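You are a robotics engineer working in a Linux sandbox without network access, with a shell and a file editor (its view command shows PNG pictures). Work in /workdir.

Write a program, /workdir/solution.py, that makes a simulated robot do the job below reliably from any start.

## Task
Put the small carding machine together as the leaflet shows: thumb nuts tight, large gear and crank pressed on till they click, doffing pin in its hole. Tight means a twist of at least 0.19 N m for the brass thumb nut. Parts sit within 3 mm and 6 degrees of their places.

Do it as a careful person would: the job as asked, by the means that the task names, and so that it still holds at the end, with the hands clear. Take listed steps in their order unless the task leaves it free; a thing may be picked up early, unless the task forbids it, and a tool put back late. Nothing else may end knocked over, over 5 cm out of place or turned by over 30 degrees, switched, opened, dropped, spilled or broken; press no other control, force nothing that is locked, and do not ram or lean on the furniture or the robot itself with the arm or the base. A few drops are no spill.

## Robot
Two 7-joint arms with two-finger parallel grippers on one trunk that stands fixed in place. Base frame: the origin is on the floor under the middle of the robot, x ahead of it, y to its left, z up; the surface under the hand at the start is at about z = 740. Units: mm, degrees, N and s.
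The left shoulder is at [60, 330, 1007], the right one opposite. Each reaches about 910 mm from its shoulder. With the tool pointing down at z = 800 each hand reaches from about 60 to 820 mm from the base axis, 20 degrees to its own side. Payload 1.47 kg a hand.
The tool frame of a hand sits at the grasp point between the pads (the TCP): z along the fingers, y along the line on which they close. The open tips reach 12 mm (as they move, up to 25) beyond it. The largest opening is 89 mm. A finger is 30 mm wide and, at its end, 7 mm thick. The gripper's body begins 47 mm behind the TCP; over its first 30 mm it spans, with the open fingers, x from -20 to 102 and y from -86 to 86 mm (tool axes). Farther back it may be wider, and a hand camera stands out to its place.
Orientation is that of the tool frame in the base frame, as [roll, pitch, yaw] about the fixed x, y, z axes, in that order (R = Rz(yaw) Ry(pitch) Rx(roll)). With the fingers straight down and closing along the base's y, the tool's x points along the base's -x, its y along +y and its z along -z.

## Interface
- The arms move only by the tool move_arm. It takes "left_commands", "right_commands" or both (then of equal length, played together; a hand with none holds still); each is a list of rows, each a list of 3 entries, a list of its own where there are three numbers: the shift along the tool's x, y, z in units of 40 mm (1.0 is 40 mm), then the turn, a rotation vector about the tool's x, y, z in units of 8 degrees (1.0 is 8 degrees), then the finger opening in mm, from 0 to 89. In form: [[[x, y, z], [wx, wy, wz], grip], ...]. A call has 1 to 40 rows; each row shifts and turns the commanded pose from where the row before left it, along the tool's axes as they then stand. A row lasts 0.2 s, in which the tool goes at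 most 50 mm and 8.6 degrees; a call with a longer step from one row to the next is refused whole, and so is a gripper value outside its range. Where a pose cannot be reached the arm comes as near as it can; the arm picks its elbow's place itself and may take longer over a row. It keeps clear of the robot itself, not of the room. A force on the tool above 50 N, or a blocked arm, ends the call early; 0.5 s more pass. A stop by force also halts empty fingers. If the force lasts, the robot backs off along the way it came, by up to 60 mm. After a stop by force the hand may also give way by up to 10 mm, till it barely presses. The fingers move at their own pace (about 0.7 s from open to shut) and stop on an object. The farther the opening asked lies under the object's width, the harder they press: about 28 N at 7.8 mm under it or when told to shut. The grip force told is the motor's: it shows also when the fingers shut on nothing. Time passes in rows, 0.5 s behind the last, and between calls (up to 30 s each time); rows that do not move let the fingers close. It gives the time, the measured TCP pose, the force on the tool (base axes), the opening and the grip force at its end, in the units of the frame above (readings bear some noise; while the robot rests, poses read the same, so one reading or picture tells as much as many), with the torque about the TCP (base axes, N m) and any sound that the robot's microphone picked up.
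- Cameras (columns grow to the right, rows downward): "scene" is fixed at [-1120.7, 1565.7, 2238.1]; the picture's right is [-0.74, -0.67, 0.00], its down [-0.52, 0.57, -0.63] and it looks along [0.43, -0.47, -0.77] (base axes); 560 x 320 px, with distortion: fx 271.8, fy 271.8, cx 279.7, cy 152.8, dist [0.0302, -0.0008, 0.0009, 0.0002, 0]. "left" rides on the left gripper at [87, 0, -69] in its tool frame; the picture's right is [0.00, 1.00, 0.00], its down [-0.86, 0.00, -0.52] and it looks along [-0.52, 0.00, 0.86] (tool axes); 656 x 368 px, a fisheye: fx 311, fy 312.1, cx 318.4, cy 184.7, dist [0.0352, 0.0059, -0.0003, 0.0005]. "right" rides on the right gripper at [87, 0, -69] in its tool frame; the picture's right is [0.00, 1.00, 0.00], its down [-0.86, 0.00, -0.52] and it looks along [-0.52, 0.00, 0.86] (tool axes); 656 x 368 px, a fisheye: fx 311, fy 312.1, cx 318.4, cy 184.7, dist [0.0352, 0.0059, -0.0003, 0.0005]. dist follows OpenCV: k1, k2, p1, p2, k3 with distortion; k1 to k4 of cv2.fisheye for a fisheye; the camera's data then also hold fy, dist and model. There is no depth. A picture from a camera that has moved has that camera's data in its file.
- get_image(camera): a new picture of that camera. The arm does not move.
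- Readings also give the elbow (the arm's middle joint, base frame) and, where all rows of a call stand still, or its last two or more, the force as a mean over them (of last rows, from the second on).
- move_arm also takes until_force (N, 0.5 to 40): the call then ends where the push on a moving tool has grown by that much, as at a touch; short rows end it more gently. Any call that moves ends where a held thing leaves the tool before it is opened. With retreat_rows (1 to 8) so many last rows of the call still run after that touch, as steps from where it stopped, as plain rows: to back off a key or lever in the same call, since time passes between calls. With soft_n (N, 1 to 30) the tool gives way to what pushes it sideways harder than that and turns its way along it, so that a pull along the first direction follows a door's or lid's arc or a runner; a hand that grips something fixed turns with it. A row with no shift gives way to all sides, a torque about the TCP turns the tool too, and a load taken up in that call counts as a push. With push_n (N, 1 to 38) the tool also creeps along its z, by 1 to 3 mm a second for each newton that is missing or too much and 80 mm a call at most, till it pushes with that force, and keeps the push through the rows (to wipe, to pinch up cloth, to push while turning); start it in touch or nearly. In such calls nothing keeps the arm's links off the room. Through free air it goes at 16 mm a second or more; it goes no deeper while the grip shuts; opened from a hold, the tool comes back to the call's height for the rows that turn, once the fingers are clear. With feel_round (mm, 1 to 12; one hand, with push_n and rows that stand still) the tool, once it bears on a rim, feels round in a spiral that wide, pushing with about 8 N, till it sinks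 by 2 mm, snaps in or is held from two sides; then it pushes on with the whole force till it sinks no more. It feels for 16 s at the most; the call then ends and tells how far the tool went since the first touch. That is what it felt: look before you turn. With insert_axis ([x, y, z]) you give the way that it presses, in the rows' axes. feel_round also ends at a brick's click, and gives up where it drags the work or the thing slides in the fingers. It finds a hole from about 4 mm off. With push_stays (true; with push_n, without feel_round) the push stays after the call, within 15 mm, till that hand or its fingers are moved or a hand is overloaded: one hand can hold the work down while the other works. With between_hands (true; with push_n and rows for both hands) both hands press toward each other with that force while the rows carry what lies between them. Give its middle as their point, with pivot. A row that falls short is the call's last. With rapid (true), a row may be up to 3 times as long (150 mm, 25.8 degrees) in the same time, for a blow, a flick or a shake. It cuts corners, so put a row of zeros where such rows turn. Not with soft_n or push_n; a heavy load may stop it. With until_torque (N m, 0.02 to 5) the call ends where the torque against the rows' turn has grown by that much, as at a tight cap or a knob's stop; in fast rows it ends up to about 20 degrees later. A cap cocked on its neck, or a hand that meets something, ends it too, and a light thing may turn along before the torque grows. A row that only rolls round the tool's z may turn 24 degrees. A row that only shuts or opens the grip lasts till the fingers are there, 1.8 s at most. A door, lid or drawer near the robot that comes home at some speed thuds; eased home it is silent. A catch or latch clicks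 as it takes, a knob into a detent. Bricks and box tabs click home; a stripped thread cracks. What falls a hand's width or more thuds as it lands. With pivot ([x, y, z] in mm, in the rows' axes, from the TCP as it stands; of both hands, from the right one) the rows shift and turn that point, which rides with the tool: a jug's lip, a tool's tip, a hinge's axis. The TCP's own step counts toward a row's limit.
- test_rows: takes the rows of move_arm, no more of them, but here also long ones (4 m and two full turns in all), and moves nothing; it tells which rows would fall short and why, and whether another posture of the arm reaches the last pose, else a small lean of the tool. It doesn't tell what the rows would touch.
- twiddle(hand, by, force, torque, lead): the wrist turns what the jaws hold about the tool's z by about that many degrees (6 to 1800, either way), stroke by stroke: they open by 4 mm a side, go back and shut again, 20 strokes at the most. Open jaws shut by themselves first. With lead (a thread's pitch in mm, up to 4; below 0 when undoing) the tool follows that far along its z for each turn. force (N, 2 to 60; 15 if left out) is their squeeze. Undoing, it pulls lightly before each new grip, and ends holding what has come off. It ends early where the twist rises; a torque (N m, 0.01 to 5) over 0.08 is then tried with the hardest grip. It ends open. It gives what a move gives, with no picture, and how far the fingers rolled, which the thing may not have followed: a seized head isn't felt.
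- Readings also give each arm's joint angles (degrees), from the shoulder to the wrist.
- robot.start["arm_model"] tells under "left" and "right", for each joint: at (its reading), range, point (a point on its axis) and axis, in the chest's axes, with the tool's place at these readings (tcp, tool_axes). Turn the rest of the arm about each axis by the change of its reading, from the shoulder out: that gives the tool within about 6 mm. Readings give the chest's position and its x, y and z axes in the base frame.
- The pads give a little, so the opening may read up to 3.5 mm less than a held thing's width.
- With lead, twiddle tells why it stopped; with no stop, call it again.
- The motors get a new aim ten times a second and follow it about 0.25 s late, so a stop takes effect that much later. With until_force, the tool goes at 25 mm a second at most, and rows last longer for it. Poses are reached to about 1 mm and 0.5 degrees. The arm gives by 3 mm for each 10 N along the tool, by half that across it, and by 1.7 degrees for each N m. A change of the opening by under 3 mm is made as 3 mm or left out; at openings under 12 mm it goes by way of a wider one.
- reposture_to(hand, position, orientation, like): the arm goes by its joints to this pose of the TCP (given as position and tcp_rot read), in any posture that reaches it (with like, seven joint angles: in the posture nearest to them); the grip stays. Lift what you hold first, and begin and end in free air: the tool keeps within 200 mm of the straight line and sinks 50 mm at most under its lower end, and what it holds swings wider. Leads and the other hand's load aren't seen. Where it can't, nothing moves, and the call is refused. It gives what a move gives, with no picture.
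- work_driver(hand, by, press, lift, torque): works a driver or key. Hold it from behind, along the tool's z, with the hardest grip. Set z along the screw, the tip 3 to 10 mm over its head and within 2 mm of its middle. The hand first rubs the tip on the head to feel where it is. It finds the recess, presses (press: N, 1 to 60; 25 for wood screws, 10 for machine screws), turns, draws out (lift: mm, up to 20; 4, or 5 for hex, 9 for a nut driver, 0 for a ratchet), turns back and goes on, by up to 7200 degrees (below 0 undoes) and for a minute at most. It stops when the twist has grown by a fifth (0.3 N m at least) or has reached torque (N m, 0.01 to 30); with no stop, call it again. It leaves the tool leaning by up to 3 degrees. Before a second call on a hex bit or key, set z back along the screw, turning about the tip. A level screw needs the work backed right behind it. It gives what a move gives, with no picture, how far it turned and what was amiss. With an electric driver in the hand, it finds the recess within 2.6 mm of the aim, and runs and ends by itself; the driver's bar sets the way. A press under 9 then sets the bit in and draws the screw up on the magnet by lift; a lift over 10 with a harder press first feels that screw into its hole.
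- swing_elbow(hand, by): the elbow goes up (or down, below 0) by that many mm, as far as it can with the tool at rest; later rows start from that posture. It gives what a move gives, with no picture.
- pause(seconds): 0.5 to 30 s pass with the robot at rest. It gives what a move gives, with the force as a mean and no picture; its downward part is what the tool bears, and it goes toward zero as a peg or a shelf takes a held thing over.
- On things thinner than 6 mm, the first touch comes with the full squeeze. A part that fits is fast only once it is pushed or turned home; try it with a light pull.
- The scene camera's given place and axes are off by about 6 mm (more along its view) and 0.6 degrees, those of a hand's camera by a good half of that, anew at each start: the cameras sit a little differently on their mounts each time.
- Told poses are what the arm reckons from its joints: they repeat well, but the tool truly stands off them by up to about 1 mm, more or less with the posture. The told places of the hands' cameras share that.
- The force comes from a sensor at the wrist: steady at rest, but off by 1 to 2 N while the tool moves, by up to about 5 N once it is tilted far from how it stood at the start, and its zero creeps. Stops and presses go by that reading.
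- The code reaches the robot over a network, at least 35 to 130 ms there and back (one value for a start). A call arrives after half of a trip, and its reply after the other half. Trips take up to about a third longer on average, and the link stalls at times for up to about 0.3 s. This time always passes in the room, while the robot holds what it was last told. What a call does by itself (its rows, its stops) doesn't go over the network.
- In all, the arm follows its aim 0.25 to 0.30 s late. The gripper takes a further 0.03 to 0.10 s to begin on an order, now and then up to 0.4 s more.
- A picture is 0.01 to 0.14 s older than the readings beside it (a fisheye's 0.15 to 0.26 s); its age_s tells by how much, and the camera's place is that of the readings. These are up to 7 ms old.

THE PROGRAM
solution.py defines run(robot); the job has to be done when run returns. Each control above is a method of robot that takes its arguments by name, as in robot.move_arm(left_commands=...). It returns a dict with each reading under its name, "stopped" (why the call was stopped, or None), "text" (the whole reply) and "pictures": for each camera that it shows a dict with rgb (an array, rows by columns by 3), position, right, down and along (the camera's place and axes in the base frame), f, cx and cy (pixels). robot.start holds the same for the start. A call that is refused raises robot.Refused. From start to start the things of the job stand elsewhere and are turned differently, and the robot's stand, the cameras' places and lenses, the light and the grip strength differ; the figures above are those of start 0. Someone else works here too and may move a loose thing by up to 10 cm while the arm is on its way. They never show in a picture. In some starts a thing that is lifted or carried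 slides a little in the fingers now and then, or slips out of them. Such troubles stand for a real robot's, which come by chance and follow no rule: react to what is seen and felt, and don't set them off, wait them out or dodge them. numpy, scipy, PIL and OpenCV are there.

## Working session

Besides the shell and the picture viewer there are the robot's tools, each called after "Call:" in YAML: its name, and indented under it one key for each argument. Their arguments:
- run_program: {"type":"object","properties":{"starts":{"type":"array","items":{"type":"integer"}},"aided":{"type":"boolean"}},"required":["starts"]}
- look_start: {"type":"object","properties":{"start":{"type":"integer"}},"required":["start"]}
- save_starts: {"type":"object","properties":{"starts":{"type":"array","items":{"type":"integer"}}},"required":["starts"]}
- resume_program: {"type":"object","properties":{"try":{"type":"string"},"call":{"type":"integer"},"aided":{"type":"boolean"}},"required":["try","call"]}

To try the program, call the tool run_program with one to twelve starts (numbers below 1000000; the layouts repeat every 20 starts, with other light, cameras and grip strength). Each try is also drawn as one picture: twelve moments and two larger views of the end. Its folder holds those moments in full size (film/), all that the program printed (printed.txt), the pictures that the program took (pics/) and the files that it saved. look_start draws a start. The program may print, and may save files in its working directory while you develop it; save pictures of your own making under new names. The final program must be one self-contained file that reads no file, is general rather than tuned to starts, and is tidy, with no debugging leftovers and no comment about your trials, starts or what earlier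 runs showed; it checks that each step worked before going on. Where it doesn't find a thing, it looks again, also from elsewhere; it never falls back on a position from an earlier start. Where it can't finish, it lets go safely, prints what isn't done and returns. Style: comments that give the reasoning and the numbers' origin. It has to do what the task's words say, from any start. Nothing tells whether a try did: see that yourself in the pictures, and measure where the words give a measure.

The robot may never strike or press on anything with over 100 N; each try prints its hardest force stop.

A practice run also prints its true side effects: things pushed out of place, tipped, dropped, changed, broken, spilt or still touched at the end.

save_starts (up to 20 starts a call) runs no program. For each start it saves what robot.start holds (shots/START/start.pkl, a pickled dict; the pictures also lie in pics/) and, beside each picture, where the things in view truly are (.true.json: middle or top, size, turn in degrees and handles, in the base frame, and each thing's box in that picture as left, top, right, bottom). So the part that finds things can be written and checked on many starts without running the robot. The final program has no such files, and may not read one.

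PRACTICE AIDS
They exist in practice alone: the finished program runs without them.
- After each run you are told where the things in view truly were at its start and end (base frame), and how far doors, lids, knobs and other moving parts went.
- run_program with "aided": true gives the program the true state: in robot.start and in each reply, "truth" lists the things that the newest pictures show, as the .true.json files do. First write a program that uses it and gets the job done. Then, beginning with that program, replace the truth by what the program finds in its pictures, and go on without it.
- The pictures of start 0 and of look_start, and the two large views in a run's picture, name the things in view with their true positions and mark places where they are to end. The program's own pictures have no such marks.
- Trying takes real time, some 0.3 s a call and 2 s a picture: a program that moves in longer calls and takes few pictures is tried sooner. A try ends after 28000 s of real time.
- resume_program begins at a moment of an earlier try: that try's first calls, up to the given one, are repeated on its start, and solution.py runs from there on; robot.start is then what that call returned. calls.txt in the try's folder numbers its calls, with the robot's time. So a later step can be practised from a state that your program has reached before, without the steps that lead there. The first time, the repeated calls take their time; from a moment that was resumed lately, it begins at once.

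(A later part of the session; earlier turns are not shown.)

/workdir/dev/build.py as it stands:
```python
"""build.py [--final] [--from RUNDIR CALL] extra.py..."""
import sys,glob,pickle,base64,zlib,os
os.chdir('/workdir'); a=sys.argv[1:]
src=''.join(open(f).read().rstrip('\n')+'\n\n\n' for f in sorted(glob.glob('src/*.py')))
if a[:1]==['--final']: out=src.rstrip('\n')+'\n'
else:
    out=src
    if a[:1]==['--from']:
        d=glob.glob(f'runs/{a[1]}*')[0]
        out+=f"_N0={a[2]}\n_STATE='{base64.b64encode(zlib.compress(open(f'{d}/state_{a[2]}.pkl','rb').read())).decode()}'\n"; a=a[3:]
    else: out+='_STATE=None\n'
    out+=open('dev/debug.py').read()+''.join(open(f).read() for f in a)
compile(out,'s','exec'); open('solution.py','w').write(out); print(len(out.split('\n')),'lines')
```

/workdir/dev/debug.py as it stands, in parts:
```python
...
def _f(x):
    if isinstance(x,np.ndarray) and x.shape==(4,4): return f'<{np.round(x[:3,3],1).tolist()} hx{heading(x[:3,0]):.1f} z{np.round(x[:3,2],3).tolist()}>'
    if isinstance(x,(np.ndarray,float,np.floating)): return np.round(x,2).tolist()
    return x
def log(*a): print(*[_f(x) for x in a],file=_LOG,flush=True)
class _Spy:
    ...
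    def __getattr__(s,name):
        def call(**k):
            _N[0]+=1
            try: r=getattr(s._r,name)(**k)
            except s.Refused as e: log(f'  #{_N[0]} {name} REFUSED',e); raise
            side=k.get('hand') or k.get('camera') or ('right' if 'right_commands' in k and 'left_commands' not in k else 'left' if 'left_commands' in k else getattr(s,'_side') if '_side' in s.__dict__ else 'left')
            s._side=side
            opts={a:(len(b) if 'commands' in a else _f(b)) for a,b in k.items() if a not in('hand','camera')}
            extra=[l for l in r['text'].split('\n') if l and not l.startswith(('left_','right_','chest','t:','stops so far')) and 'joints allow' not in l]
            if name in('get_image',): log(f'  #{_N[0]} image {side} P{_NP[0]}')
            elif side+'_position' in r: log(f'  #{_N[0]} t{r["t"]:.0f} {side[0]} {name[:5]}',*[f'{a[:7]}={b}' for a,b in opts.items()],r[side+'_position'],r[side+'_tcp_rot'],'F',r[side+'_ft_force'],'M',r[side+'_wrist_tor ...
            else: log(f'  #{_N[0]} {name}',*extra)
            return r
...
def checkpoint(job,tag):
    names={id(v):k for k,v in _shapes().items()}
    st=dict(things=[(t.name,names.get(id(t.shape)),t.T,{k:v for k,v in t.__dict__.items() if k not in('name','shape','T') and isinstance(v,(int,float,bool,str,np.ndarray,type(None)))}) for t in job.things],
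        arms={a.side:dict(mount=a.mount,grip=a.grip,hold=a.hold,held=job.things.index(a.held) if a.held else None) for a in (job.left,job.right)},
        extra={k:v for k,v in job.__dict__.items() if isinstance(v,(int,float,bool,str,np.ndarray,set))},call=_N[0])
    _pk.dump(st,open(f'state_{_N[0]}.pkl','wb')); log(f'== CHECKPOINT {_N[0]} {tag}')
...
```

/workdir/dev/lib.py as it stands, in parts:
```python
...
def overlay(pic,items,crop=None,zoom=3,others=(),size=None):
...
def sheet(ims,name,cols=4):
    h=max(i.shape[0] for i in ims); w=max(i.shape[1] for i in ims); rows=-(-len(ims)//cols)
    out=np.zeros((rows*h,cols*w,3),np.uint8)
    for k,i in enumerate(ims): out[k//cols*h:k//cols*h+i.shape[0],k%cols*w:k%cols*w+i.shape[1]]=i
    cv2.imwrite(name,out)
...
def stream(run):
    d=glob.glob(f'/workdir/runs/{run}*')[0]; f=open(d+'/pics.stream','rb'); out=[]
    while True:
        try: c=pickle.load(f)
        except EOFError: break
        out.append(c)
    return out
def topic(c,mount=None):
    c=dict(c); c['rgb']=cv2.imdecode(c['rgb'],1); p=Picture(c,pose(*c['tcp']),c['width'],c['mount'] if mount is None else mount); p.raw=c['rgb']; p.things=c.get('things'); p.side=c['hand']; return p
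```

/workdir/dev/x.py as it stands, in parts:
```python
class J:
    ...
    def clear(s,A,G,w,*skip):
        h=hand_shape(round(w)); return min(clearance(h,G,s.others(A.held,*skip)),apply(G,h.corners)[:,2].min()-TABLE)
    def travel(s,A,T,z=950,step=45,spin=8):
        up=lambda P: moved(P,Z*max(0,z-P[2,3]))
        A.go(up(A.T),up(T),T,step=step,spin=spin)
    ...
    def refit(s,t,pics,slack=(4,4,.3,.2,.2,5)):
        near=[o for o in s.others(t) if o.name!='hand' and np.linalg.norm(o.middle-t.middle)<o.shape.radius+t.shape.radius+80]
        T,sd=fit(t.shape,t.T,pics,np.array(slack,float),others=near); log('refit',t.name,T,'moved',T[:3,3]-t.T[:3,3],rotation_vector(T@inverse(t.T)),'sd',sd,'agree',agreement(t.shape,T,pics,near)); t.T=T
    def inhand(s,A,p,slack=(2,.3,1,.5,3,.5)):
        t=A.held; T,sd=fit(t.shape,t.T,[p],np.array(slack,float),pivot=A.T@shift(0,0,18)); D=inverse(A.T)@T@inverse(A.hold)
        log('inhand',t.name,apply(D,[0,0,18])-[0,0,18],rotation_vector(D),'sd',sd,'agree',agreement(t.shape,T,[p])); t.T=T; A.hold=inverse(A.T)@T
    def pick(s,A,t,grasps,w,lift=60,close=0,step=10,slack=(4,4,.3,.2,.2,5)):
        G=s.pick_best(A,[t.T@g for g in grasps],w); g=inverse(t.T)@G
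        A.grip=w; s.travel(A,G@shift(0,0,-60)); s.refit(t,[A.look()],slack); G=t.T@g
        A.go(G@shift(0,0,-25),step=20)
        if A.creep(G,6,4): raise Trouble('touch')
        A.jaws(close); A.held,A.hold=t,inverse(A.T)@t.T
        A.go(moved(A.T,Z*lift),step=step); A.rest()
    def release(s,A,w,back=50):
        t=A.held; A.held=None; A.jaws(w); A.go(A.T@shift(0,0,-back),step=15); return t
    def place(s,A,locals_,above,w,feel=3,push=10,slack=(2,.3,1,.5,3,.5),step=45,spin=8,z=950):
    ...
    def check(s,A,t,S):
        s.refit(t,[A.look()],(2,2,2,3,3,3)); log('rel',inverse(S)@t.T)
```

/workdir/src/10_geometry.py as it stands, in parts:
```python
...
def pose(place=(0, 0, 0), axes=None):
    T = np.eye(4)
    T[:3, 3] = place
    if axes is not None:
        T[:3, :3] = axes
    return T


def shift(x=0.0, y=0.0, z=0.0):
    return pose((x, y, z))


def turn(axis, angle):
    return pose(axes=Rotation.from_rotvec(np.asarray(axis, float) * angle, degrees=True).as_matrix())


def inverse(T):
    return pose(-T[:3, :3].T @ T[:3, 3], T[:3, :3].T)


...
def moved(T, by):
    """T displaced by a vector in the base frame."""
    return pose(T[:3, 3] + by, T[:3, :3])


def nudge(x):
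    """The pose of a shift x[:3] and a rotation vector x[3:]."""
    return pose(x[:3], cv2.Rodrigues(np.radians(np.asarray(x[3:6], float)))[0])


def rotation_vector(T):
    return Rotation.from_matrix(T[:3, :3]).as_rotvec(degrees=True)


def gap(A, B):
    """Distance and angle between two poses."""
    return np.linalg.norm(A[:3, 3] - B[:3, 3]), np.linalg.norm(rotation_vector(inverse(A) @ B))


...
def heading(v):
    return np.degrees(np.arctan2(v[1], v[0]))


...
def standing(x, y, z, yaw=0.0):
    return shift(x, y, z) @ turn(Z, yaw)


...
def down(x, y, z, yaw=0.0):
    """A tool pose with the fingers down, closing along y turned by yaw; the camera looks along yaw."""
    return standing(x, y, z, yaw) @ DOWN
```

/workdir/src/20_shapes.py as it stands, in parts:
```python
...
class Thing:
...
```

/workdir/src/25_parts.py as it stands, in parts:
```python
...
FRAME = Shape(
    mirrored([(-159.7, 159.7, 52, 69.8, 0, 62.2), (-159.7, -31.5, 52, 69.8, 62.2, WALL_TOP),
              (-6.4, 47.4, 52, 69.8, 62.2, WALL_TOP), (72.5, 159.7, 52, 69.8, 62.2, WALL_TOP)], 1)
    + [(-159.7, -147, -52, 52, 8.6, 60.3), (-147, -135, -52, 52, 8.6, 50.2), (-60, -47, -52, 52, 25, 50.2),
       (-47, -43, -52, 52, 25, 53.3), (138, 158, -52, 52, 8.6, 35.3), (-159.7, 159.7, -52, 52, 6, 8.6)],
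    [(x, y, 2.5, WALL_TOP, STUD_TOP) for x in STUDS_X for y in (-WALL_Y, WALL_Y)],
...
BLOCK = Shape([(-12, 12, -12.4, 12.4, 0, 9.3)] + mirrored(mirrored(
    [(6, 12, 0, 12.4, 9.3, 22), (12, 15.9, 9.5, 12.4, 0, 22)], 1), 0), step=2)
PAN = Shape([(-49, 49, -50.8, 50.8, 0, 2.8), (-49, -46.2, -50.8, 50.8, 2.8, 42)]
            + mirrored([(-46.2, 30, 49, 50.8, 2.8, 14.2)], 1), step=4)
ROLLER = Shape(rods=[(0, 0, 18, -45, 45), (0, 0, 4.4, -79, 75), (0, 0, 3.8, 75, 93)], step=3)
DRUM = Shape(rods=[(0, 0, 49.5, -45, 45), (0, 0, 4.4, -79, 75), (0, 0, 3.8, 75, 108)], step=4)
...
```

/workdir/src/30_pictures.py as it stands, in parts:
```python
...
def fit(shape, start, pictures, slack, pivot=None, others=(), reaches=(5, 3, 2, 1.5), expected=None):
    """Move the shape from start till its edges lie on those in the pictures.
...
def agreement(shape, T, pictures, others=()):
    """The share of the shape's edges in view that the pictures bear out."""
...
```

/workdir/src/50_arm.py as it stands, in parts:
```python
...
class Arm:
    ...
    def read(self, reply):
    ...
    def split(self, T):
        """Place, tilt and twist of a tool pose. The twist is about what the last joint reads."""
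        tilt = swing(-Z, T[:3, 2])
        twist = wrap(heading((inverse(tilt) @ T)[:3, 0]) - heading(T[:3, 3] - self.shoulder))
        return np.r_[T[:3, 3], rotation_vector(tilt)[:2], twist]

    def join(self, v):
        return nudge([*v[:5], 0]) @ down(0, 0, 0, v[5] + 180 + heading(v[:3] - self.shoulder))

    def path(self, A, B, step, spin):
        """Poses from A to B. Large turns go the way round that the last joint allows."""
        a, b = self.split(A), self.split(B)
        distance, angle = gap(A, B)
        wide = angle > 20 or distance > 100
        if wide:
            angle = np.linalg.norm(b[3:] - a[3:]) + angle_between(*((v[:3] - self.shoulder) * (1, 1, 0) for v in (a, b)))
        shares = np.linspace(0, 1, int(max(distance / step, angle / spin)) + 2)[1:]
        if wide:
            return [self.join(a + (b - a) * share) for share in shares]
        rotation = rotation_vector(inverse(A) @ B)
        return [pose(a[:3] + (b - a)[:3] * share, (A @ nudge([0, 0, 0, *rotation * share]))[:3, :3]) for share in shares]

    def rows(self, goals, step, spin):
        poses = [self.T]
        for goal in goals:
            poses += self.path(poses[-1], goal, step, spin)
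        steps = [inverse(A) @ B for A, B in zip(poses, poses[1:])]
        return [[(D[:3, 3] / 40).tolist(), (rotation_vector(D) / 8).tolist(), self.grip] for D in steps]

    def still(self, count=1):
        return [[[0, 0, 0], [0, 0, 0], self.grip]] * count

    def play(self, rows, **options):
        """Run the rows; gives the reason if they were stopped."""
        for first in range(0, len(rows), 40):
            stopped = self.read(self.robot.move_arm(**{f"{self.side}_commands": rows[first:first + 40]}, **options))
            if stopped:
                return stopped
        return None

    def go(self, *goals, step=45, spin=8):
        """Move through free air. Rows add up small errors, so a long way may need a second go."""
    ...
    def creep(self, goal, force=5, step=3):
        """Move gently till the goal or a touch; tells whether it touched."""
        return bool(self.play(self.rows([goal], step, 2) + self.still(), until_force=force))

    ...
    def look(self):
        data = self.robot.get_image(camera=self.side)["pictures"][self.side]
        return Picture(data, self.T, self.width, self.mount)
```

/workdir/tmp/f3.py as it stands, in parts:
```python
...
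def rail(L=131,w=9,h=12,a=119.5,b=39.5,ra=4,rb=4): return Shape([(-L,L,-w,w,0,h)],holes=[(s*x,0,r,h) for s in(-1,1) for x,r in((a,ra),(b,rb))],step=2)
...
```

```bash
cd /workdir && cut -c1-230 runs/011_start14/log.txt | grep -v ' image '
```

```text
  #134 t257 r move_ right_c=26 [500.1, -400.5, 949.8] [-179.8, 0.3, -80.1] F [0.1, 0.3, 0.8] M [-0.03, 0.03, 0.0] w 21.8 0.1 q [0, -4, -9, 124, 0, 60, 71]
grasp <[493.3, -411.2, 810.1] hx-171.2 z[0.117, -0.757, -0.643]> clear 6.96 twist -160.59
  #135 t264 r move_ right_c=20 [485.8, -366.2, 847.9] [-129.7, -0.2, -171.2] F [0.0, -0.6, 0.8] M [0.21, -0.02, 0.03] w 21.8 0.1 q [-81, -89, 95, 134, 50, 54, 152]
refit drum <[587.4, -411.8, 800.4] hx7.6 z[-0.991, -0.131, -0.015]> moved [1.17, -2.11, 0.98] [0.12, -0.85, -1.29] sd [0.82, 0.76, 0.5, 0.5, 0.3, 0.37] agree 0.33
  #137 t265 r move_ right_c=3 [492.5, -391.7, 826.3] [-129.9, 1.0, -172.5] F [-0.1, -0.2, 0.8] M [0.19, -0.03, 0.04] w 21.8 0.0 q [-85, -89, 99, 134, 53, 50, 152]
  #138 t267 r move_ right_c=8 until_f=6 [493.9, -411.1, 809.8] [-129.9, 1.0, -172.5] F [0.3, 0.0, 1.0] M [0.19, 0.01, 0.0] w 21.8 0.1 q [-88, -89, 102, 135, 56, 46, 150]
  #139 t269 r move_ right_c=2 [493.8, -411.2, 810.0] [-130.1, 0.5, -172.5] F [-0.6, -0.4, 1.5] M [0.18, 0.0, 0.01] w 7.4 28.0 q [-88, -89, 102, 134, 56, 47, 150]
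  #140 t273 r move_ right_c=18 [493.3, -411.4, 859.0] [-130.3, 0.6, -172.5] F [-0.1, 0.1, -3.3] M [0.17, 0.34, 0.03] w 7.4 28.0 q [-87, -87, 94, 135, 52, 50, 147]
  #141 t274 r pause seconds=0.5 [493.3, -411.5, 858.9] [-130.3, 0.5, -172.5] F [-0.1, 0.1, -3.2] M [0.19, 0.35, 0.03] w 7.4 28.3 q [-87, -87, 94, 135, 52, 50, 147]
inhand drum [1.35, -0.18, -2.53] [-0.03, 2.33, 0.88] sd [1.12, 0.42, 1.22, 3.0, 0.49, 0.38] agree 0.44
  #143 t278 r pause seconds=3 [493.3, -411.4, 858.9] [-130.3, 0.5, -172.5] F [-0.1, 0.2, -3.4] M [0.14, 0.35, 0.03] w 7.4 28.2 q [-87, -87, 94, 135, 52, 50, 147]
inhand drum [0.2, -0.43, -0.75] [-0.28, 1.07, -0.88] sd [0.93, 0.34, 1.1, 2.95, 0.34, 0.31] agree 0.54
== CHECKPOINT 144 drum lifted
seat clear -5.33
  #145 t286 r move_ right_c=35 [499.2, -51.4, 918.6] [-130.0, 0.3, -87.4] F [-0.3, -0.2, -3.4] M [-0.35, 0.12, 0.0] w 7.4 27.8 q [-52, -56, 98, 137, 86, 12, 72]
inhand drum [0.88, -1.01, 1.04] [-0.69, 0.77, 0.11] sd [0.85, 0.32, 1.04, 2.93, 0.32, 0.31] agree 0.46
refit frame <[453.1, 39.8, 740.0] hx0.1 z[0.0, 0.0, 1.0]> moved [2.2, -0.32, -0.0] [-0.0, 0.0, -0.13] sd [0.21, 0.15, 0.01, 0.01, 0.01, 0.1] agree 0.44
  #147 t288 r move_ right_c=5 [500.8, -50.6, 894.5] [-129.7, 1.0, -86.4] F [-0.4, -0.2, -3.6] M [-0.36, 0.1, 0.0] w 7.4 28.4 q [-55, -56, 102, 135, 100, 10, 60]
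  #149 t295 r move_ right_c=36 until_f=4 [500.0, -53.2, 839.7] [-130.0, 1.1, -86.6] F [0.5, 0.1, -0.7] M [-0.26, 0.25, -0.11] w 7.4 28.4 q [-59, -66, 108, 132, 117, 14, 52] stopped in row 32 (right hand): the force on the tool cha
at [-1.12, -1.82, 11.53]
  #150 t306 r move_ right_c=3 push_n=10 feel_ro=3 [506.4, -49.9, 836.2] [-129.9, 1.7, -83.7] F [-2.4, -0.6, -1.6] M [-0.31, 0.11, 0.08] w 7.4 28.5 q [-59, -69, 107, 132, 123, 18, 46] the right tool went since the first touch: [4.6
at [0.66, 2.08, 9.01]
  #151 t307 r move_ right_c=2 [507.5, -50.8, 835.9] [-129.9, 1.6, -84.1] F [-0.5, -1.8, -0.7] M [-0.01, 0.08, 0.04] w 22.2 0.6 q [-60, -69, 107, 132, 122, 18, 46]
  #152 t308 r move_ right_c=5 [469.0, -55.0, 868.1] [-129.9, 1.7, -84.2] F [-0.3, -0.2, 0.3] M [0.03, 0.02, -0.01] w 22.2 0.0 q [-50, -60, 103, 139, 114, 12, 50]
refit drum <[514.7, 43.0, 826.0] hx-134.8 z[0.05, -0.999, 0.013]> moved [0.84, 1.09, -1.01] [-0.14, -0.01, -0.22] sd [0.75, 0.86, 0.69, 0.77, 3.0, 0.45] agree 0.33
rel <[-8.1, 1.4, -3.0] hx-0.3 z[0.011, 0.049, 0.999]>
== CHECKPOINT 153 drum
  #154 t315 r move_ right_c=25 [381.2, -330.9, 999.4] [180.0, 0.0, 0.2] F [-0.2, 0.2, 0.5] M [-0.01, -0.02, -0.01] w 22.2 0.3 q [-33, -35, 27, 139, 15, 73, -15]
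grasp <[510.5, 375.2, 778.9] hx-0.0 z[-0.0, 0.0, -1.0]> clear 7.2 twist -5.73
  #155 t318 l move_ left_co=10 [510.3, 374.6, 839.2] [-179.9, -0.1, 0.0] F [-0.3, 0.2, 0.2] M [-0.03, -0.05, 0.0] w 32.0 0.1 q [99, -38, -99, 128, -47, 56, 28]
refit r0 <[510.7, 375.1, 753.0] hx0.0 z[0.0, -0.0, 1.0]> moved [0.16, -0.05, -0.01] [0.0, 0.02, 0.02] sd [0.29, 0.07, 0.27, 0.2, 0.14, 0.06] agree 0.79
  #157 t319 l move_ left_co=3 [510.6, 375.7, 803.1] [180.0, 0.1, 0.0] F [-0.3, -0.1, 0.5] M [0.02, -0.05, 0.0] w 32.0 0.0 q [104, -40, -106, 128, -51, 52, 30]
  #158 t321 l move_ left_co=8 until_f=6 [510.8, 374.8, 778.9] [180.0, 0.1, 0.0] F [-0.7, -0.1, 0.2] M [0.02, -0.11, 0.0] w 32.0 0.1 q [107, -42, -111, 128, -54, 50, 32]
  #159 t323 l move_ left_co=2 [510.7, 374.9, 778.8] [180.0, 0.1, 0.0] F [-0.7, 0.0, 0.6] M [0.0, -0.03, 0.0] w 17.9 28.0 q [107, -42, -111, 128, -54, 50, 32]
  #160 t325 l move_ left_co=8 [510.4, 374.9, 839.5] [180.0, 0.1, 0.0] F [-0.1, 0.2, -0.4] M [-0.02, -0.01, 0.0] w 17.9 28.1 q [99, -37, -100, 127, -46, 56, 27]
  #161 t326 l pause seconds=0.5 [510.4, 374.9, 839.3] [180.0, 0.1, 0.0] F [-0.3, 0.1, -0.2] M [-0.01, -0.05, 0.0] w 17.9 28.3 q [99, -37, -100, 127, -46, 56, 27]
seat clear -5.22
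  #162 t330 l move_ left_co=18 [473.3, -21.7, 901.5] [179.8, 0.1, 0.1] F [-0.4, 0.2, -0.4] M [-0.02, -0.06, 0.01] w 17.9 27.6 q [166, -34, -114, 104, -35, 65, 64]
inhand r0 [-0.32, -0.08, 0.2] [-0.01, -0.2, -0.09] sd [0.35, 0.08, 0.39, 0.5, 0.31, 0.08] agree 0.79
refit frame <[451.3, 41.4, 740.0] hx-0.3 z[0.0, 0.0, 1.0]> moved [-1.89, 1.62, 0.0] [0.0, 0.0, -0.34] sd [0.63, 0.28, 0.01, 0.01, 0.01, 0.17] agree 0.52
  #164 t332 l move_ left_co=5 [472.1, -19.2, 877.9] [-179.7, -0.1, -0.4] F [-0.6, 0.0, -0.2] M [0.0, -0.1, 0.0] w 17.9 27.8 q [166, -36, -116, 106, -37, 62, 64]
  #166 t334 l move_ left_co=16 until_f=4 [471.4, -19.8, 873.4] [-179.7, -0.2, -0.4] F [-0.8, 0.3, 0.3] M [0.03, -0.03, 0.01] w 17.9 27.9 q [167, -36, -116, 106, -38, 62, 65] stopped in row 4 (left hand): the force on the tool chan
at [-0.31, 0.38, 23.09]
  #167 t343 l move_ left_co=3 push_n=10 feel_ro=3 [462.9, -16.4, 870.7] [179.5, -0.4, 2.1] F [-3.3, -7.0, 6.1] M [-0.09, -0.11, 0.13] w 17.9 27.7 q [164, -35, -114, 110, -38, 60, 68] the left tool went since the first touch: [-7.6
at [-8.74, 3.37, 20.39]
  #168 t345 l move_ left_co=2 [462.6, -17.4, 870.9] [179.2, -0.4, 1.8] F [-0.3, -3.2, -0.7] M [-0.03, -0.09, -0.05] w 25.7 0.0 q [164, -35, -114, 110, -38, 59, 68]
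  #169 t346 l move_ left_co=5 [465.3, -10.0, 915.1] [179.9, -0.2, 2.4] F [-0.6, -0.1, 0.1] M [0.02, -0.09, 0.0] w 26.1 0.1 q [161, -32, -110, 107, -34, 65, 65]
  #170 t347 l move_ left_co=2 [462.0, -15.9, 920.7] [179.2, -0.4, 1.9] F [-0.6, 0.1, -0.2] M [-0.01, -0.09, 0.0] w 26.1 0.0 q [161, -32, -109, 107, -33, 65, 65]
refit r0 <[463.5, -17.3, 845.5] hx2.3 z[0.001, 0.006, 1.0]> moved [0.8, -1.0, 0.8] [0.16, 0.36, 0.05] sd [0.45, 0.27, 0.75, 2.67, 0.33, 0.06] agree 0.77
rel <[-7.9, 2.4, 21.2] hx2.5 z[0.001, 0.006, 1.0]>
== CHECKPOINT 171 r0
grasp <[510.5, 419.2, 778.9] hx-0.0 z[-0.0, 0.0, -1.0]> clear 1.85 twist -11.2
  #172 t352 l move_ left_co=19 [511.7, 418.2, 840.4] [-179.9, 0.0, -0.2] F [-0.6, 0.5, 0.2] M [-0.05, -0.09, 0.0] w 32.0 0.1 q [94, -42, -98, 125, -51, 60, 25]
  #173 t353 l move_ left_co=2 [511.3, 419.8, 838.8] [-179.9, 0.0, -0.2] F [-0.6, 0.0, 0.3] M [0.0, -0.09, 0.0] w 32.0 0.0 q [94, -42, -98, 125, -51, 60, 24]
refit r1 <[510.5, 419.0, 753.1] hx-0.0 z[0.001, 0.0, 1.0]> moved [0.01, -0.17, 0.08] [-0.0, 0.07, -0.01] sd [0.27, 0.07, 0.27, 0.2, 0.13, 0.07] agree 0.78
  #175 t354 l move_ left_co=3 [509.8, 418.6, 803.9] [-179.8, 0.0, 0.3] F [-0.5, 0.1, 0.1] M [-0.01, -0.07, -0.01] w 32.0 0.1 q [98, -44, -104, 126, -55, 56, 27]
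  #176 t356 l move_ left_co=8 until_f=6 [510.5, 419.0, 778.6] [179.7, 0.2, -0.3] F [-0.5, -0.1, -0.2] M [0.02, -0.09, 0.0] w 32.0 0.0 q [101, -46, -109, 126, -58, 54, 28]
  #177 t358 l move_ left_co=2 [510.5, 419.0, 778.7] [179.7, 0.2, -0.2] F [-0.8, -0.5, 0.2] M [0.08, 0.01, 0.01] w 17.9 27.8 q [101, -46, -109, 126, -58, 54, 28]
  #178 t360 l move_ left_co=8 [510.8, 419.6, 839.2] [179.7, 0.2, -0.3] F [-0.6, -0.4, -0.4] M [0.07, -0.09, 0.0] w 17.9 28.0 q [94, -42, -99, 125, -50, 59, 24]
  #179 t361 l pause seconds=0.5 [510.7, 419.6, 838.9] [179.7, 0.2, -0.3] F [-0.6, -0.5, -0.4] M [0.08, -0.08, 0.0] w 17.9 27.8 q [94, -42, -99, 125, -50, 59, 24]
seat clear -5.66
  #180 t365 l move_ left_co=17 [472.9, 101.5, 899.7] [179.9, 0.0, -0.2] F [-0.5, 0.0, -0.3] M [0.0, -0.07, 0.0] w 17.9 28.4 q [134, -24, -99, 122, -29, 58, 50]
inhand r1 [-0.74, 0.02, 0.51] [0.01, -0.71, 0.14] sd [0.43, 0.08, 0.41, 0.49, 0.35, 0.08] agree 0.73
refit frame <[451.8, 41.1, 740.0] hx0.2 z[0.0, 0.0, 1.0]> moved [0.57, -0.25, -0.0] [0.0, 0.0, 0.45] sd [0.52, 0.45, 0.01, 0.01, 0.01, 0.3] agree 0.62
  #182 t366 l move_ left_co=4 [471.8, 102.2, 889.7] [179.4, -0.9, -0.3] F [-16.0, 11.6, 30.4] M [-0.09, -0.2, -0.03] w 17.9 27.7 q [134, -24, -100, 123, -30, 55, 50]
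  #183 t367 l move_ left_co=3 [472.4, 102.0, 890.6] [179.3, -1.1, 0.1] F [-4.3, 3.2, 7.4] M [0.01, -0.12, 0.02] w 17.9 28.1 q [133, -24, -99, 124, -30, 55, 51] stopped in row 2 (left hand): the force on the tool passed its limit a
TROUBLE the left arm did not get through: stopped in row 2 (left hand): the force on the tool passed its limit at 68 N (the readings are from after the stop); the commanded pose is now the measured one
```

```bash
cd /workdir
python3 - <<'E'
s=open('/workdir/dev/debug.py').read()
s=s.replace("""'q',[round(q) for q in r[side+'_joint angles']],""","""'q7',round(r[side+'_joint angles'][6]),'el',[round(q) for q in r[side+'_elbow']],""").replace("e[:230]","e.replace('stopped in row','STOP').replace('the force on the tool changed by as much as was asked; the commanded pose now lies on the row','touch').replace(\"'s line, as far along as the tool got\",'')[:260]")
s=s.replace("def log(*a): print(*[_f(x) for x in a],file=_LOG,flush=True)","def log(*a): print(' '.join(str(_f(x)) for x in a).replace(', ',','),file=_LOG,flush=True)")
open('/workdir/dev/debug.py','w').write(s)
s=open('/workdir/dev/x.py').read()
s+='''    def frame_fit(s,A):
        F=s['frame']; P=[]
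        for a in (90,-90):
            s.travel(A,F.T@down(0,0,215,a),z=960); P.append(A.look())
        s.refit(F,P,(4,4,.01,.01,.01,2)); s.carry()
    def carry(s):
        F=s['frame']
        for t in s.things:
            if getattr(t,'seat',None) is not None: t.T=F.T@t.seat
    def rel(s,t,local): D=inverse(s['frame'].T@local)@t.T; return np.r_[D[:3,3],rotation_vector(D)]
'''
open('/workdir/dev/x.py','w').write(s)
E
cat > dev/e6.py <<'E'
def run(robot):
    j=J(robot); L,R=j.left,j.right; F=j['frame']
    for n,(x,y) in zip(('b0','b1','b2','b3'),[(-19,61),(-19,-61),(60,61),(60,-61)]): j[n].seat=standing(x,y,62.2)
    j['pan'].seat=shift(-97,0,50.2); j['roller'].seat=shift(-19,0,78)@turn(X,90); j['drum'].seat=shift(60,0,78)@turn(X,90); j.carry()
    try:
        j.travel(R,down(380,-330,1000,180)); L.grip=89
        j.frame_fit(L)
        for n,y in (('r0',-61),('r1',61)):
            t=j[n]; j.pick(L,t,[down(-27,0,6+24.9,180)],30)
            local=standing(20.5,y,84.3); S=F.T@local; H=lambda h: moved(S,Z*h)@inverse(L.hold)
            log('clear',j.clear(L,H(11),23))
            j.travel(L,H(50)); j.inhand(L,L.look(),(2,.3,.5,.3,2,.3)); L.go(H(26),step=5); L.look(); log('rel',j.rel(t,local))
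            L.go(H(24),step=1); log('rel',j.rel(t,local))
            hit=L.creep(H(11),3,1); log('rel',j.rel(t,local)); L.look()
            for k in range(3):
                if t.T[2,3]<S[2,3]+14: break
                goals=[moved(L.T,[r*np.cos(a),r*np.sin(a),0])@turn(Z,0.4*np.sin(a*0.77)) for a,r in zip(np.arange(1,17)*np.pi/4,np.linspace(.4,1.2+k*.5,16))]
                L.play(L.rows(goals+[L.T],5,5),push_n=3); log('rel',j.rel(t,local))
            j.release(L,23); j.check(L,t,S); t.seat=local; j.carry(); checkpoint(j,n)
        for n,x,y in (('n0',-99,61),('n1',140,-61)):
            t=j[n]; j.pick(L,t,[down(0,0,8+24.8,a) for a in range(0,360,30)],36)
            S=j.place(L,[standing(x,y,96.3,a) for a in range(0,360,30)],9,34,feel=0,slack=(2,.3,.5,.3,2,.01)); checkpoint(j,n+' on')
            L.play(L.still(3),push_n=5,feel_round=2); log('z',t.T[2,3]-S[2,3]); L.held=None
            for k in range(4):
                L.read(j.robot.twiddle(hand='left',by=1800,lead=1.0,torque=0.25)); log(L.reply['text'][-400:].replace('\\n',' | '))
                if L.reply['stopped']: break
            L.grip=36; L.go(L.T@shift(0,0,-50),step=15); t.T=S; j.check(L,t,S); checkpoint(j,n)
    except Trouble as e: log('TROUBLE',e); L.look(); R.look()
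E
sed -i "s/log(L.reply\['text'\]\[-400:\].replace('.*/pass/" dev/e6.py; python3 dev/build.py --from 011 153 dev/x.py dev/e6.py
```

```text
664 lines
```

Call:
resume_program:
  try: "011_start14"
  call: 153

```text
start 14: the program crashed; ended at 314 s after 2 calls; force stops 0; side effects: none; picture: runs/012_start14/film.png
truly, at the start (base frame, mm): carder frame middle [495.0, -57.0, 792.0], turned -19.0 degrees; bronze bearing block middle [342.0, 422.0, 757.0], turned 12.0 degrees; bronze bearing block middle [424.0, 263.0, 757.0], turned -9.0 degrees; bronze bearing block middle [397.0, 320.0, 757.0], turned -90.0 degrees; bronze bearing block middle [362.0, 261.0, 757.0], turned -139.0 degrees; white feed pan middle [591.0, 244.0, 767.0], turned -90.0 degrees; small toothed roller middle [558.0, -286.0, 767.0], turned -81.0 degrees; large toothed drum middle [570.0, -411.0, 800.0], turned -81.0 degrees; dark cap rail middle [512.0, 419.0, 759.0], turned 0.0 degrees; black brush post middle [472.0, 280.0, 795.0], turned -90.0 degrees; dark cap rail middle [512.0, 375.0, 759.0], turned 0.0 degrees; black brush post middle [472.0, 244.0, 795.0], turned -90.0 degrees; small orange gear middle [425.0, -420.0, 755.0], turned -37.0 degrees; small packing brush middle [569.0, 329.0, 760.0], turned -90.0 degrees; red doffing pin middle [474.0, 206.0, 805.0], turned -90.0 degrees; brass thumb nut middle [301.0, 270.0, 751.0], turned -64.0 degrees
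truly, at the end (base frame, mm): carder frame middle [453.0, 43.0, 792.0], turned 1.0 degrees; bronze bearing block middle [514.0, -17.0, 813.0], turned 1.0 degrees; bronze bearing block middle [432.0, 104.0, 813.0], turned -179.0 degrees; bronze bearing block middle [435.0, -19.0, 813.0], turned 1.0 degrees; bronze bearing block middle [511.0, 106.0, 813.0], turned -178.0 degrees; white feed pan middle [355.0, 41.0, 811.0], turned 1.0 degrees; small toothed roller middle [433.0, 36.0, 818.0], turned 1.0 degrees; large toothed drum middle [513.0, 28.0, 818.0], turned 1.0 degrees; dark cap rail middle [512.0, 419.0, 759.0], turned 0.0 degrees; black brush post middle [472.0, 280.0, 795.0], turned -90.0 degrees; dark cap rail middle [512.0, 375.0, 759.0], turned 0.0 degrees; black brush post middle [472.0, 244.0, 795.0], turned -90.0 degrees; small orange gear middle [425.0, -420.0, 755.0], turned -37.0 degrees; small packing brush middle [569.0, 329.0, 760.0], turned -90.0 degrees; red doffing pin middle [474.0, 206.0, 805.0], turned -90.0 degrees; brass thumb nut middle [301.0, 270.0, 751.0], turned -64.0 degrees
Traceback (most recent call last):
  File "solution.py", line 642, in run
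    j.frame_fit(L)
    ~~~~~~~~~~~^^^
  File "solution.py", line 629, in frame_fit
    s.travel(A,F.T@down(0,0,215,a),z=960); P.append(A.look())
    ~~~~~~~~^^^^^^^^^^^^^^^^^^^^^^^^^^^^^
  File "solution.py", line 593, in travel
    A.go(up(A.T),up(T),T,step=step,spin=spin)
    ~~~~^^^^^^^^^^^^^^^^^^^^^^^^^^^^^^^^^^^^^
  File "solution.py", line 503, in go
    stopped = self.play(self.rows(goals, step, spin) + self.still())
  File "solution.py", line 496, in play
    stopped = self.read(self.robot.move_arm(**{f"{self.side}_commands": rows[first:first + 40]}, **options))
                        ~~~~~~~~~~~~~~~~~~~^^^^^^^^^^^^^^^^^^^^^^^^^^^^^^^^^^^^^^^^^^^^^^^^^^^^^^^^^^^^^^^^
  File "solution.py", line 541, in call
    try: r=getattr(s._r,name)(**k)
           ~~~~~~~~~~~~~~~~~~^^^^^
Refused: row 2 steps farther than a row can; nothing moved
```

```bash
cd /workdir && grep -E -v ' image |move_ (left|right)_co?=[0-9]+ \[|pause|grasp' runs/012_start14/log.txt | cut -c1-420
```

```text
  #155 move_arm REFUSED row 2 steps farther than a row can; nothing moved
```

```bash
cd /workdir && python3 - <<'E'
s=open('/workdir/src/50_arm.py').read()
a=s.index('    def path(self'); b=s.index('    def rows(')
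s=s[:a]+'''    def path(self, A, B, step, spin):
        """Poses from A to B, at most step and spin apart. Large turns go the way round that the
        last joint allows."""
        a, b = self.split(A), self.split(B)
        distance, angle = gap(A, B)
        rotation = rotation_vector(inverse(A) @ B)

        def between(share):
            if angle > 20 or distance > 100:
                return self.join(a + (b - a) * share)
            return pose(a[:3] + (b - a)[:3] * share, (A @ nudge([0, 0, 0, *rotation * share]))[:3, :3])

        count = 1 + int(max(distance / step, angle / spin))
        while True:
            poses = [between(share) for share in np.linspace(0, 1, count + 1)]
            excess = max(gap(P, Q)[1] for P, Q in zip(poses, poses[1:])) / spin
            if excess <= 1:
                return poses[1:]
            count = 1 + int(count * min(excess, 2))

'''+s[b:]
open('/workdir/src/50_arm.py','w').write(s)
E
python3 dev/build.py --from 011 153 dev/x.py dev/e6.py
```

```text
671 lines
```

Call:
resume_program:
  try: "011_start14"
  call: 153

```text
start 14: the program ran to its end; ended at 591 s after 77 calls; force stops 0; side effects: mini nut1 is still touched; picture: runs/013_start14/film.png
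truly, at the start (base frame, mm): carder frame middle [495.0, -57.0, 792.0], turned -19.0 degrees; bronze bearing block middle [342.0, 422.0, 757.0], turned 12.0 degrees; bronze bearing block middle [424.0, 263.0, 757.0], turned -9.0 degrees; bronze bearing block middle [397.0, 320.0, 757.0], turned -90.0 degrees; bronze bearing block middle [362.0, 261.0, 757.0], turned -139.0 degrees; white feed pan middle [591.0, 244.0, 767.0], turned -90.0 degrees; small toothed roller middle [558.0, -286.0, 767.0], turned -81.0 degrees; large toothed drum middle [570.0, -411.0, 800.0], turned -81.0 degrees; dark cap rail middle [512.0, 419.0, 759.0], turned 0.0 degrees; black brush post middle [472.0, 280.0, 795.0], turned -90.0 degrees; dark cap rail middle [512.0, 375.0, 759.0], turned 0.0 degrees; black brush post middle [472.0, 244.0, 795.0], turned -90.0 degrees; small orange gear middle [425.0, -420.0, 755.0], turned -37.0 degrees; small packing brush middle [569.0, 329.0, 760.0], turned -90.0 degrees; red doffing pin middle [474.0, 206.0, 805.0], turned -90.0 degrees; brass thumb nut middle [301.0, 270.0, 751.0], turned -64.0 degrees
truly, at the end (base frame, mm): carder frame middle [453.0, 43.0, 792.0], turned 1.0 degrees; bronze bearing block middle [514.0, -17.0, 813.0], turned 1.0 degrees; bronze bearing block middle [432.0, 104.0, 813.0], turned -179.0 degrees; bronze bearing block middle [434.0, -18.0, 813.0], turned 1.0 degrees; bronze bearing block middle [511.0, 106.0, 813.0], turned -178.0 degrees; white feed pan middle [355.0, 41.0, 811.0], turned 1.0 degrees; small toothed roller middle [433.0, 36.0, 818.0], turned 1.0 degrees; large toothed drum middle [513.0, 28.0, 818.0], turned 1.0 degrees; dark cap rail middle [468.0, 168.0, 758.0], turned 17.0 degrees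; black brush post middle [472.0, 280.0, 795.0], turned -90.0 degrees; dark cap rail middle [474.0, -21.0, 854.0], turned 0.0 degrees; black brush post middle [472.0, 244.0, 795.0], turned -90.0 degrees; small orange gear middle [425.0, -420.0, 755.0], turned -37.0 degrees; small packing brush middle [569.0, 329.0, 760.0], turned -90.0 degrees; red doffing pin middle [474.0, 206.0, 805.0], turned -90.0 degrees; brass thumb nut middle [301.0, 270.0, 751.0], turned -64.0 degrees
```

```bash
cd /workdir && grep -E -v ' image |move_ (left|right)_co?=[0-9]+ \[|pause|grasp' runs/013_start14/log.txt | cut -c1-420
```

```text
refit frame <[452.2,40.6,740.0] hx0.1 z[0.0,0.0,1.0]> moved [-0.98,0.79,0.0] [0.0,0.0,-0.01] sd [0.1,0.07,0.01,0.01,0.01,0.03] agree 0.37
refit r0 <[511.0,375.2,753.0] hx0.1 z[0.001,0.0,1.0]> moved [0.49,0.02,0.02] [-0.0,0.05,0.12] sd [0.27,0.08,0.27,0.2,0.15,0.07] agree 0.78
  #162 t332 l move_ left_co=8 until_f=6 [484.2,375.5,784.0] [-179.8,0.3,0.1] F [-0.5,-0.2,0.2] M [0.03,-0.08,0.01] w 29.6 0.0 q7 4 el [163,379,1282]
clear 5.59
inhand r0 [-0.21,-0.46,-0.08] [0.02,-0.48,-0.08] sd [0.26,0.08,0.3,0.3,0.48,0.07] agree 0.71
rel [0.61,0.68,25.82,-0.18,0.02,0.25]
rel [-0.19,0.3,24.31,0.22,-0.18,0.25]
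  #171 t347 l move_ left_co=15 until_f=3 [446.1,-20.7,873.6] [-179.6,-0.4,-0.2] F [-0.6,-0.1,0.5] M [0.04,-0.12,0.01] w 17.9 28.1 q7 65 el [238,324,1245] STOP 11 (left hand): touch
rel [0.31,-0.09,18.41,0.22,-0.18,-0.15]
  #173 t351 l move_ left_co=17 push_n=3 [446.2,-20.7,869.3] [-179.6,-0.7,-0.1] F [0.1,-0.5,1.8] M [0.01,-0.4,-0.06] w 17.9 28.0 q7 66 el [239,324,1244]
rel [0.58,-0.05,14.25,0.22,-0.48,-0.05]
  #174 t355 l move_ left_co=17 push_n=3 [445.9,-20.7,867.7] [-179.9,-0.5,-0.2] F [0.1,-0.3,1.9] M [-0.02,-0.42,-0.07] w 17.9 27.3 q7 66 el [241,326,1244]
rel [0.17,-0.25,12.56,-0.08,-0.28,-0.15]
refit r0 <[472.2,-20.0,835.7] hx-0.3 z[-0.011,0.002,1.0]> moved [-0.68,0.66,-1.18] [-0.05,-0.33,-0.21] sd [0.33,0.29,0.98,2.91,0.59,0.08] agree 0.57
rel <[-0.5,0.4,11.4] hx-0.4 z[-0.011,0.002,1.0]>
== CHECKPOINT 177 r0
refit r1 <[510.9,418.8,753.0] hx-0.0 z[0.0,0.0,1.0]> moved [0.4,-0.44,0.01] [-0.0,0.03,-0.03] sd [0.24,0.08,0.27,0.2,0.14,0.07] agree 0.78
  #181 t365 l move_ left_co=8 until_f=6 [484.2,418.6,783.7] [-179.8,0.0,-0.1] F [-0.7,0.0,0.0] M [0.01,-0.1,0.0] w 30.0 0.1 q7 28 el [128,534,1213]
clear 5.05
inhand r1 [-0.63,0.04,0.28] [0.0,-0.61,-0.11] sd [0.23,0.08,0.3,0.3,0.49,0.07] agree 0.73
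rel [-0.2,-0.49,26.27,0.1,-0.07,-0.27]
rel [-0.1,0.01,23.97,0.1,-0.07,-0.27]
  #191 t379 l move_ left_co=14 until_f=3 [446.0,101.1,876.3] [-179.7,-0.5,0.1] F [-0.5,-0.1,0.9] M [-0.02,0.07,0.03] w 17.9 28.1 q7 45 el [154,353,1289] STOP 6 (left hand): touch
rel [-0.41,-0.16,20.98,0.1,0.13,0.23]
  #193 t383 l move_ left_co=17 push_n=3 [447.1,101.9,875.7] [-179.9,-0.6,0.0] F [0.3,0.3,2.6] M [0.02,-0.1,0.0] w 17.9 28.1 q7 45 el [154,354,1288]
rel [0.74,0.49,20.43,-0.1,0.03,0.13]
  #194 t387 l move_ left_co=17 push_n=3 [447.3,101.4,875.6] [-180.0,-0.6,0.1] F [0.5,-0.2,2.6] M [-0.02,-0.04,0.0] w 17.9 28.0 q7 45 el [154,354,1288]
rel [0.94,-0.02,20.32,-0.2,0.03,0.22]
  #195 t391 l move_ left_co=17 push_n=3 [446.7,102.0,875.6] [-180.0,-0.5,-0.3] F [-0.9,0.0,-0.1] M [0.0,-0.12,0.0] w 17.9 28.1 q7 45 el [154,355,1288]
rel [0.29,0.4,20.28,-0.2,0.13,-0.18]
refit r1 <[472.6,102.2,844.7] hx0.9 z[-0.015,0.01,1.0]> moved [-0.29,0.22,0.12] [-0.38,-0.97,1.0] sd [0.62,0.3,1.39,2.82,0.61,0.13] agree 0.41
rel <[0.0,0.6,20.4] hx0.8 z[-0.015,0.01,1.0]>
== CHECKPOINT 198 r1
refit n0 <[342.9,316.6,746.0] hx-0.0 z[0.0,-0.0,1.0]> moved [0.27,-0.3,0.03] [0.02,0.01,-0.0] sd [0.21,0.11,0.29,0.2,0.2,5.0] agree 0.72
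  #202 t401 l move_ left_co=8 until_f=6 [343.0,317.0,779.3] [180.0,0.4,0.3] F [-0.4,-0.1,-0.1] M [0.03,-0.07,0.0] w 35.9 0.1 q7 48 el [52,533,1225]
seat clear 8.76
inhand n0 [-0.27,-0.02,-0.14] [0.02,1.75,-0.0] sd [0.38,0.13,0.42,0.29,0.85,0.01] agree 0.62
refit frame <[452.0,40.0,740.0] hx-0.2 z[0.0,0.0,1.0]> moved [-0.2,-0.58,-0.0] [0.0,-0.0,-0.29] sd [0.15,0.3,0.01,0.01,0.01,0.15] agree 0.43
  #211 t413 l move_ left_co=10 until_f=4 [352.6,102.3,875.4] [179.9,2.6,-30.0] F [-0.6,-0.4,0.6] M [0.01,-0.08,-0.01] w 26.5 28.3 q7 29 el [136,414,1283] STOP 5 (left hand): touch
at [-1.84,1.22,6.0]
== CHECKPOINT 211 n0 on
  #212 t418 l move_ left_co=3 push_n=5 feel_ro=2 [352.6,102.3,875.3] [179.9,2.7,-29.9] F [-0.5,-0.7,0.1] M [0.11,-0.16,0.01] w 26.5 27.7 q7 28 el [133,411,1284] the left tool went since the first touch: [0.0,0.0,-0.1] STOP 3 (left hand): it sank and bears again,or is held from two sides; the commanded pose is now the measured one
z 5.9
  #213 t482 l twidd by=1800 lead=1.0 torque=0.25 [352.4,102.7,870.9] [-179.1,-2.4,119.7] F [-0.4,0.2,0.2] M [-0.02,-0.06,0.0] w 39.8 0.0 q7 -175 el [159,434,1268] fingers rolled: 1110.0 strokes: 7
  #214 t544 l twidd by=1800 lead=1.0 torque=0.25 [352.3,102.3,867.5] [-179.5,-2.5,119.0] F [-0.3,0.5,0.3] M [-0.07,-0.04,0.0] w 40.6 0.1 q7 -175 el [160,432,1268] fingers rolled: 900.0 strokes: 6
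  #215 t568 l twidd by=1800 lead=1.0 torque=0.25 [352.5,101.9,867.3] [177.7,-1.0,-164.4] F [-0.7,-0.1,0.4] M [0.02,-0.1,0.0] w 40.2 0.1 q7 -117 el [95,359,1301] fingers rolled: 134.0 strokes: 3 stopped: the twist at the wrist rose to the torque asked for
refit n0 <[351.5,101.0,837.1] hx-30.2 z[-0.001,0.071,0.997]> moved [-1.76,-0.42,0.78] [-4.06,-0.05,0.01] sd [0.62,0.26,1.07,1.32,1.4,3.0] agree 0.48
rel <[-1.3,-1.3,0.8] hx0.1 z[-0.036,0.061,0.997]>
== CHECKPOINT 217 n0
refit n1 <[342.8,366.6,746.0] hx-0.0 z[0.0,-0.001,1.0]> moved [0.12,-0.22,0.03] [0.04,0.01,-0.0] sd [0.21,0.11,0.29,0.2,0.2,5.0] agree 0.71
  #221 t580 l move_ left_co=8 until_f=6 [343.8,366.9,779.7] [-179.7,0.0,-0.2] F [-0.8,-0.2,0.5] M [0.04,-0.12,-0.01] w 35.9 0.0 q7 6 el [50,369,1302]
seat clear 9.18
inhand n1 [-0.62,0.28,-0.09] [0.0,0.91,-0.0] sd [0.38,0.12,0.41,0.29,0.97,0.01] agree 0.59
refit frame <[451.5,41.7,740.0] hx-0.5 z[0.0,0.0,1.0]> moved [-0.49,1.72,-0.0] [0.0,0.0,-0.28] sd [0.15,0.4,0.01,0.01,0.01,0.15] agree 0.31
TROUBLE the left arm did not get through: out of reach
```

```bash
cd /workdir
tail -6 runs/013_start14/log.txt | cut -c1-250; cat > tmp/v.py <<'E'
import sys; sys.path.insert(0,'dev')
from lib import *
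S=stream('013'); P=[topic(c) for c in S]
things=[Thing(n,{'b':BLOCK,'d':DRUM,'r':ROLLER,'p':PAN}[n[0]],T) for n,T in P[0].things if n in('b0','b1','b2','b3','drum','roller','pan')]
for T in (standing(452.2,40.6,740,0.1),standing(451.8,43,740,1.0)):
    T2,sd=fit(FRAME,T,P[:2],np.array([4,4,.01,.01,.01,2]),others=things); print(T2[:3,3],heading(T2[:3,0]),agreement(FRAME,T2,P[:2],things),[agreement(FRAME,T2,[p],things) for p in P[:2]])
    for p in P[:2]:
        T3,sd=fit(FRAME,T,[p],np.array([4,4,.01,.01,.01,2]),others=things); print('  ',T3[:3,3],heading(T3[:3,0]),agreement(FRAME,T3,[p],things))
sheet([overlay(p,[(FRAME,T2)],crop=(60,20,540,330),zoom=2.4,others=things) for p in P[:2]],'tmp/a.png',1)
E
python3 tmp/v.py
```

```text
refit frame <[451.5,41.7,740.0] hx-0.5 z[0.0,0.0,1.0]> moved [-0.49,1.72,-0.0] [0.0,0.0,-0.28] sd [0.15,0.4,0.01,0.01,0.01,0.15] agree 0.31
  #227 t590 l move_ left_co=5 [593.7,-21.6,890.6] [-179.8,0.7,-30.7] F [-1.5,0.5,6.9] M [0.03,-0.05,0.01] w 26.5 27.8 q7 -2 el [231,186,1204]
  #228 t591 l move_ left_co=2 [594.4,-21.9,890.3] [-179.8,0.4,-30.7] F [-1.9,0.1,12.5] M [0.1,-0.05,0.01] w 26.5 28.1 q7 -2 el [231,187,1204]
TROUBLE the left arm did not get through: out of reach
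  #229 image left P18
  #230 image right P19
[451.5401346   41.1993025  740.00017478] 0.19743262019132066 0.41724538941391004 [np.float64(0.4087603791442419), np.float64(0.42284204884131715)]
   [451.54311675  41.2331819  740.00006883] 0.06990414174844563 0.40728164052410315
   [451.56284788  41.15178384 739.99992666] 0.32017108570145475 0.4398946846715706
[451.30684396  43.58793676 740.00027513] 1.3068840853089232 0.7117717653328102 [np.float64(0.6943694347695407), np.float64(0.7238134851160508)]
   [450.90197077  43.83313206 739.99934511] 1.2663705129065996 0.7468150176013791
   [451.48964839  43.41895718 739.99923064] 1.3193535309937658 0.7473560798020051
```

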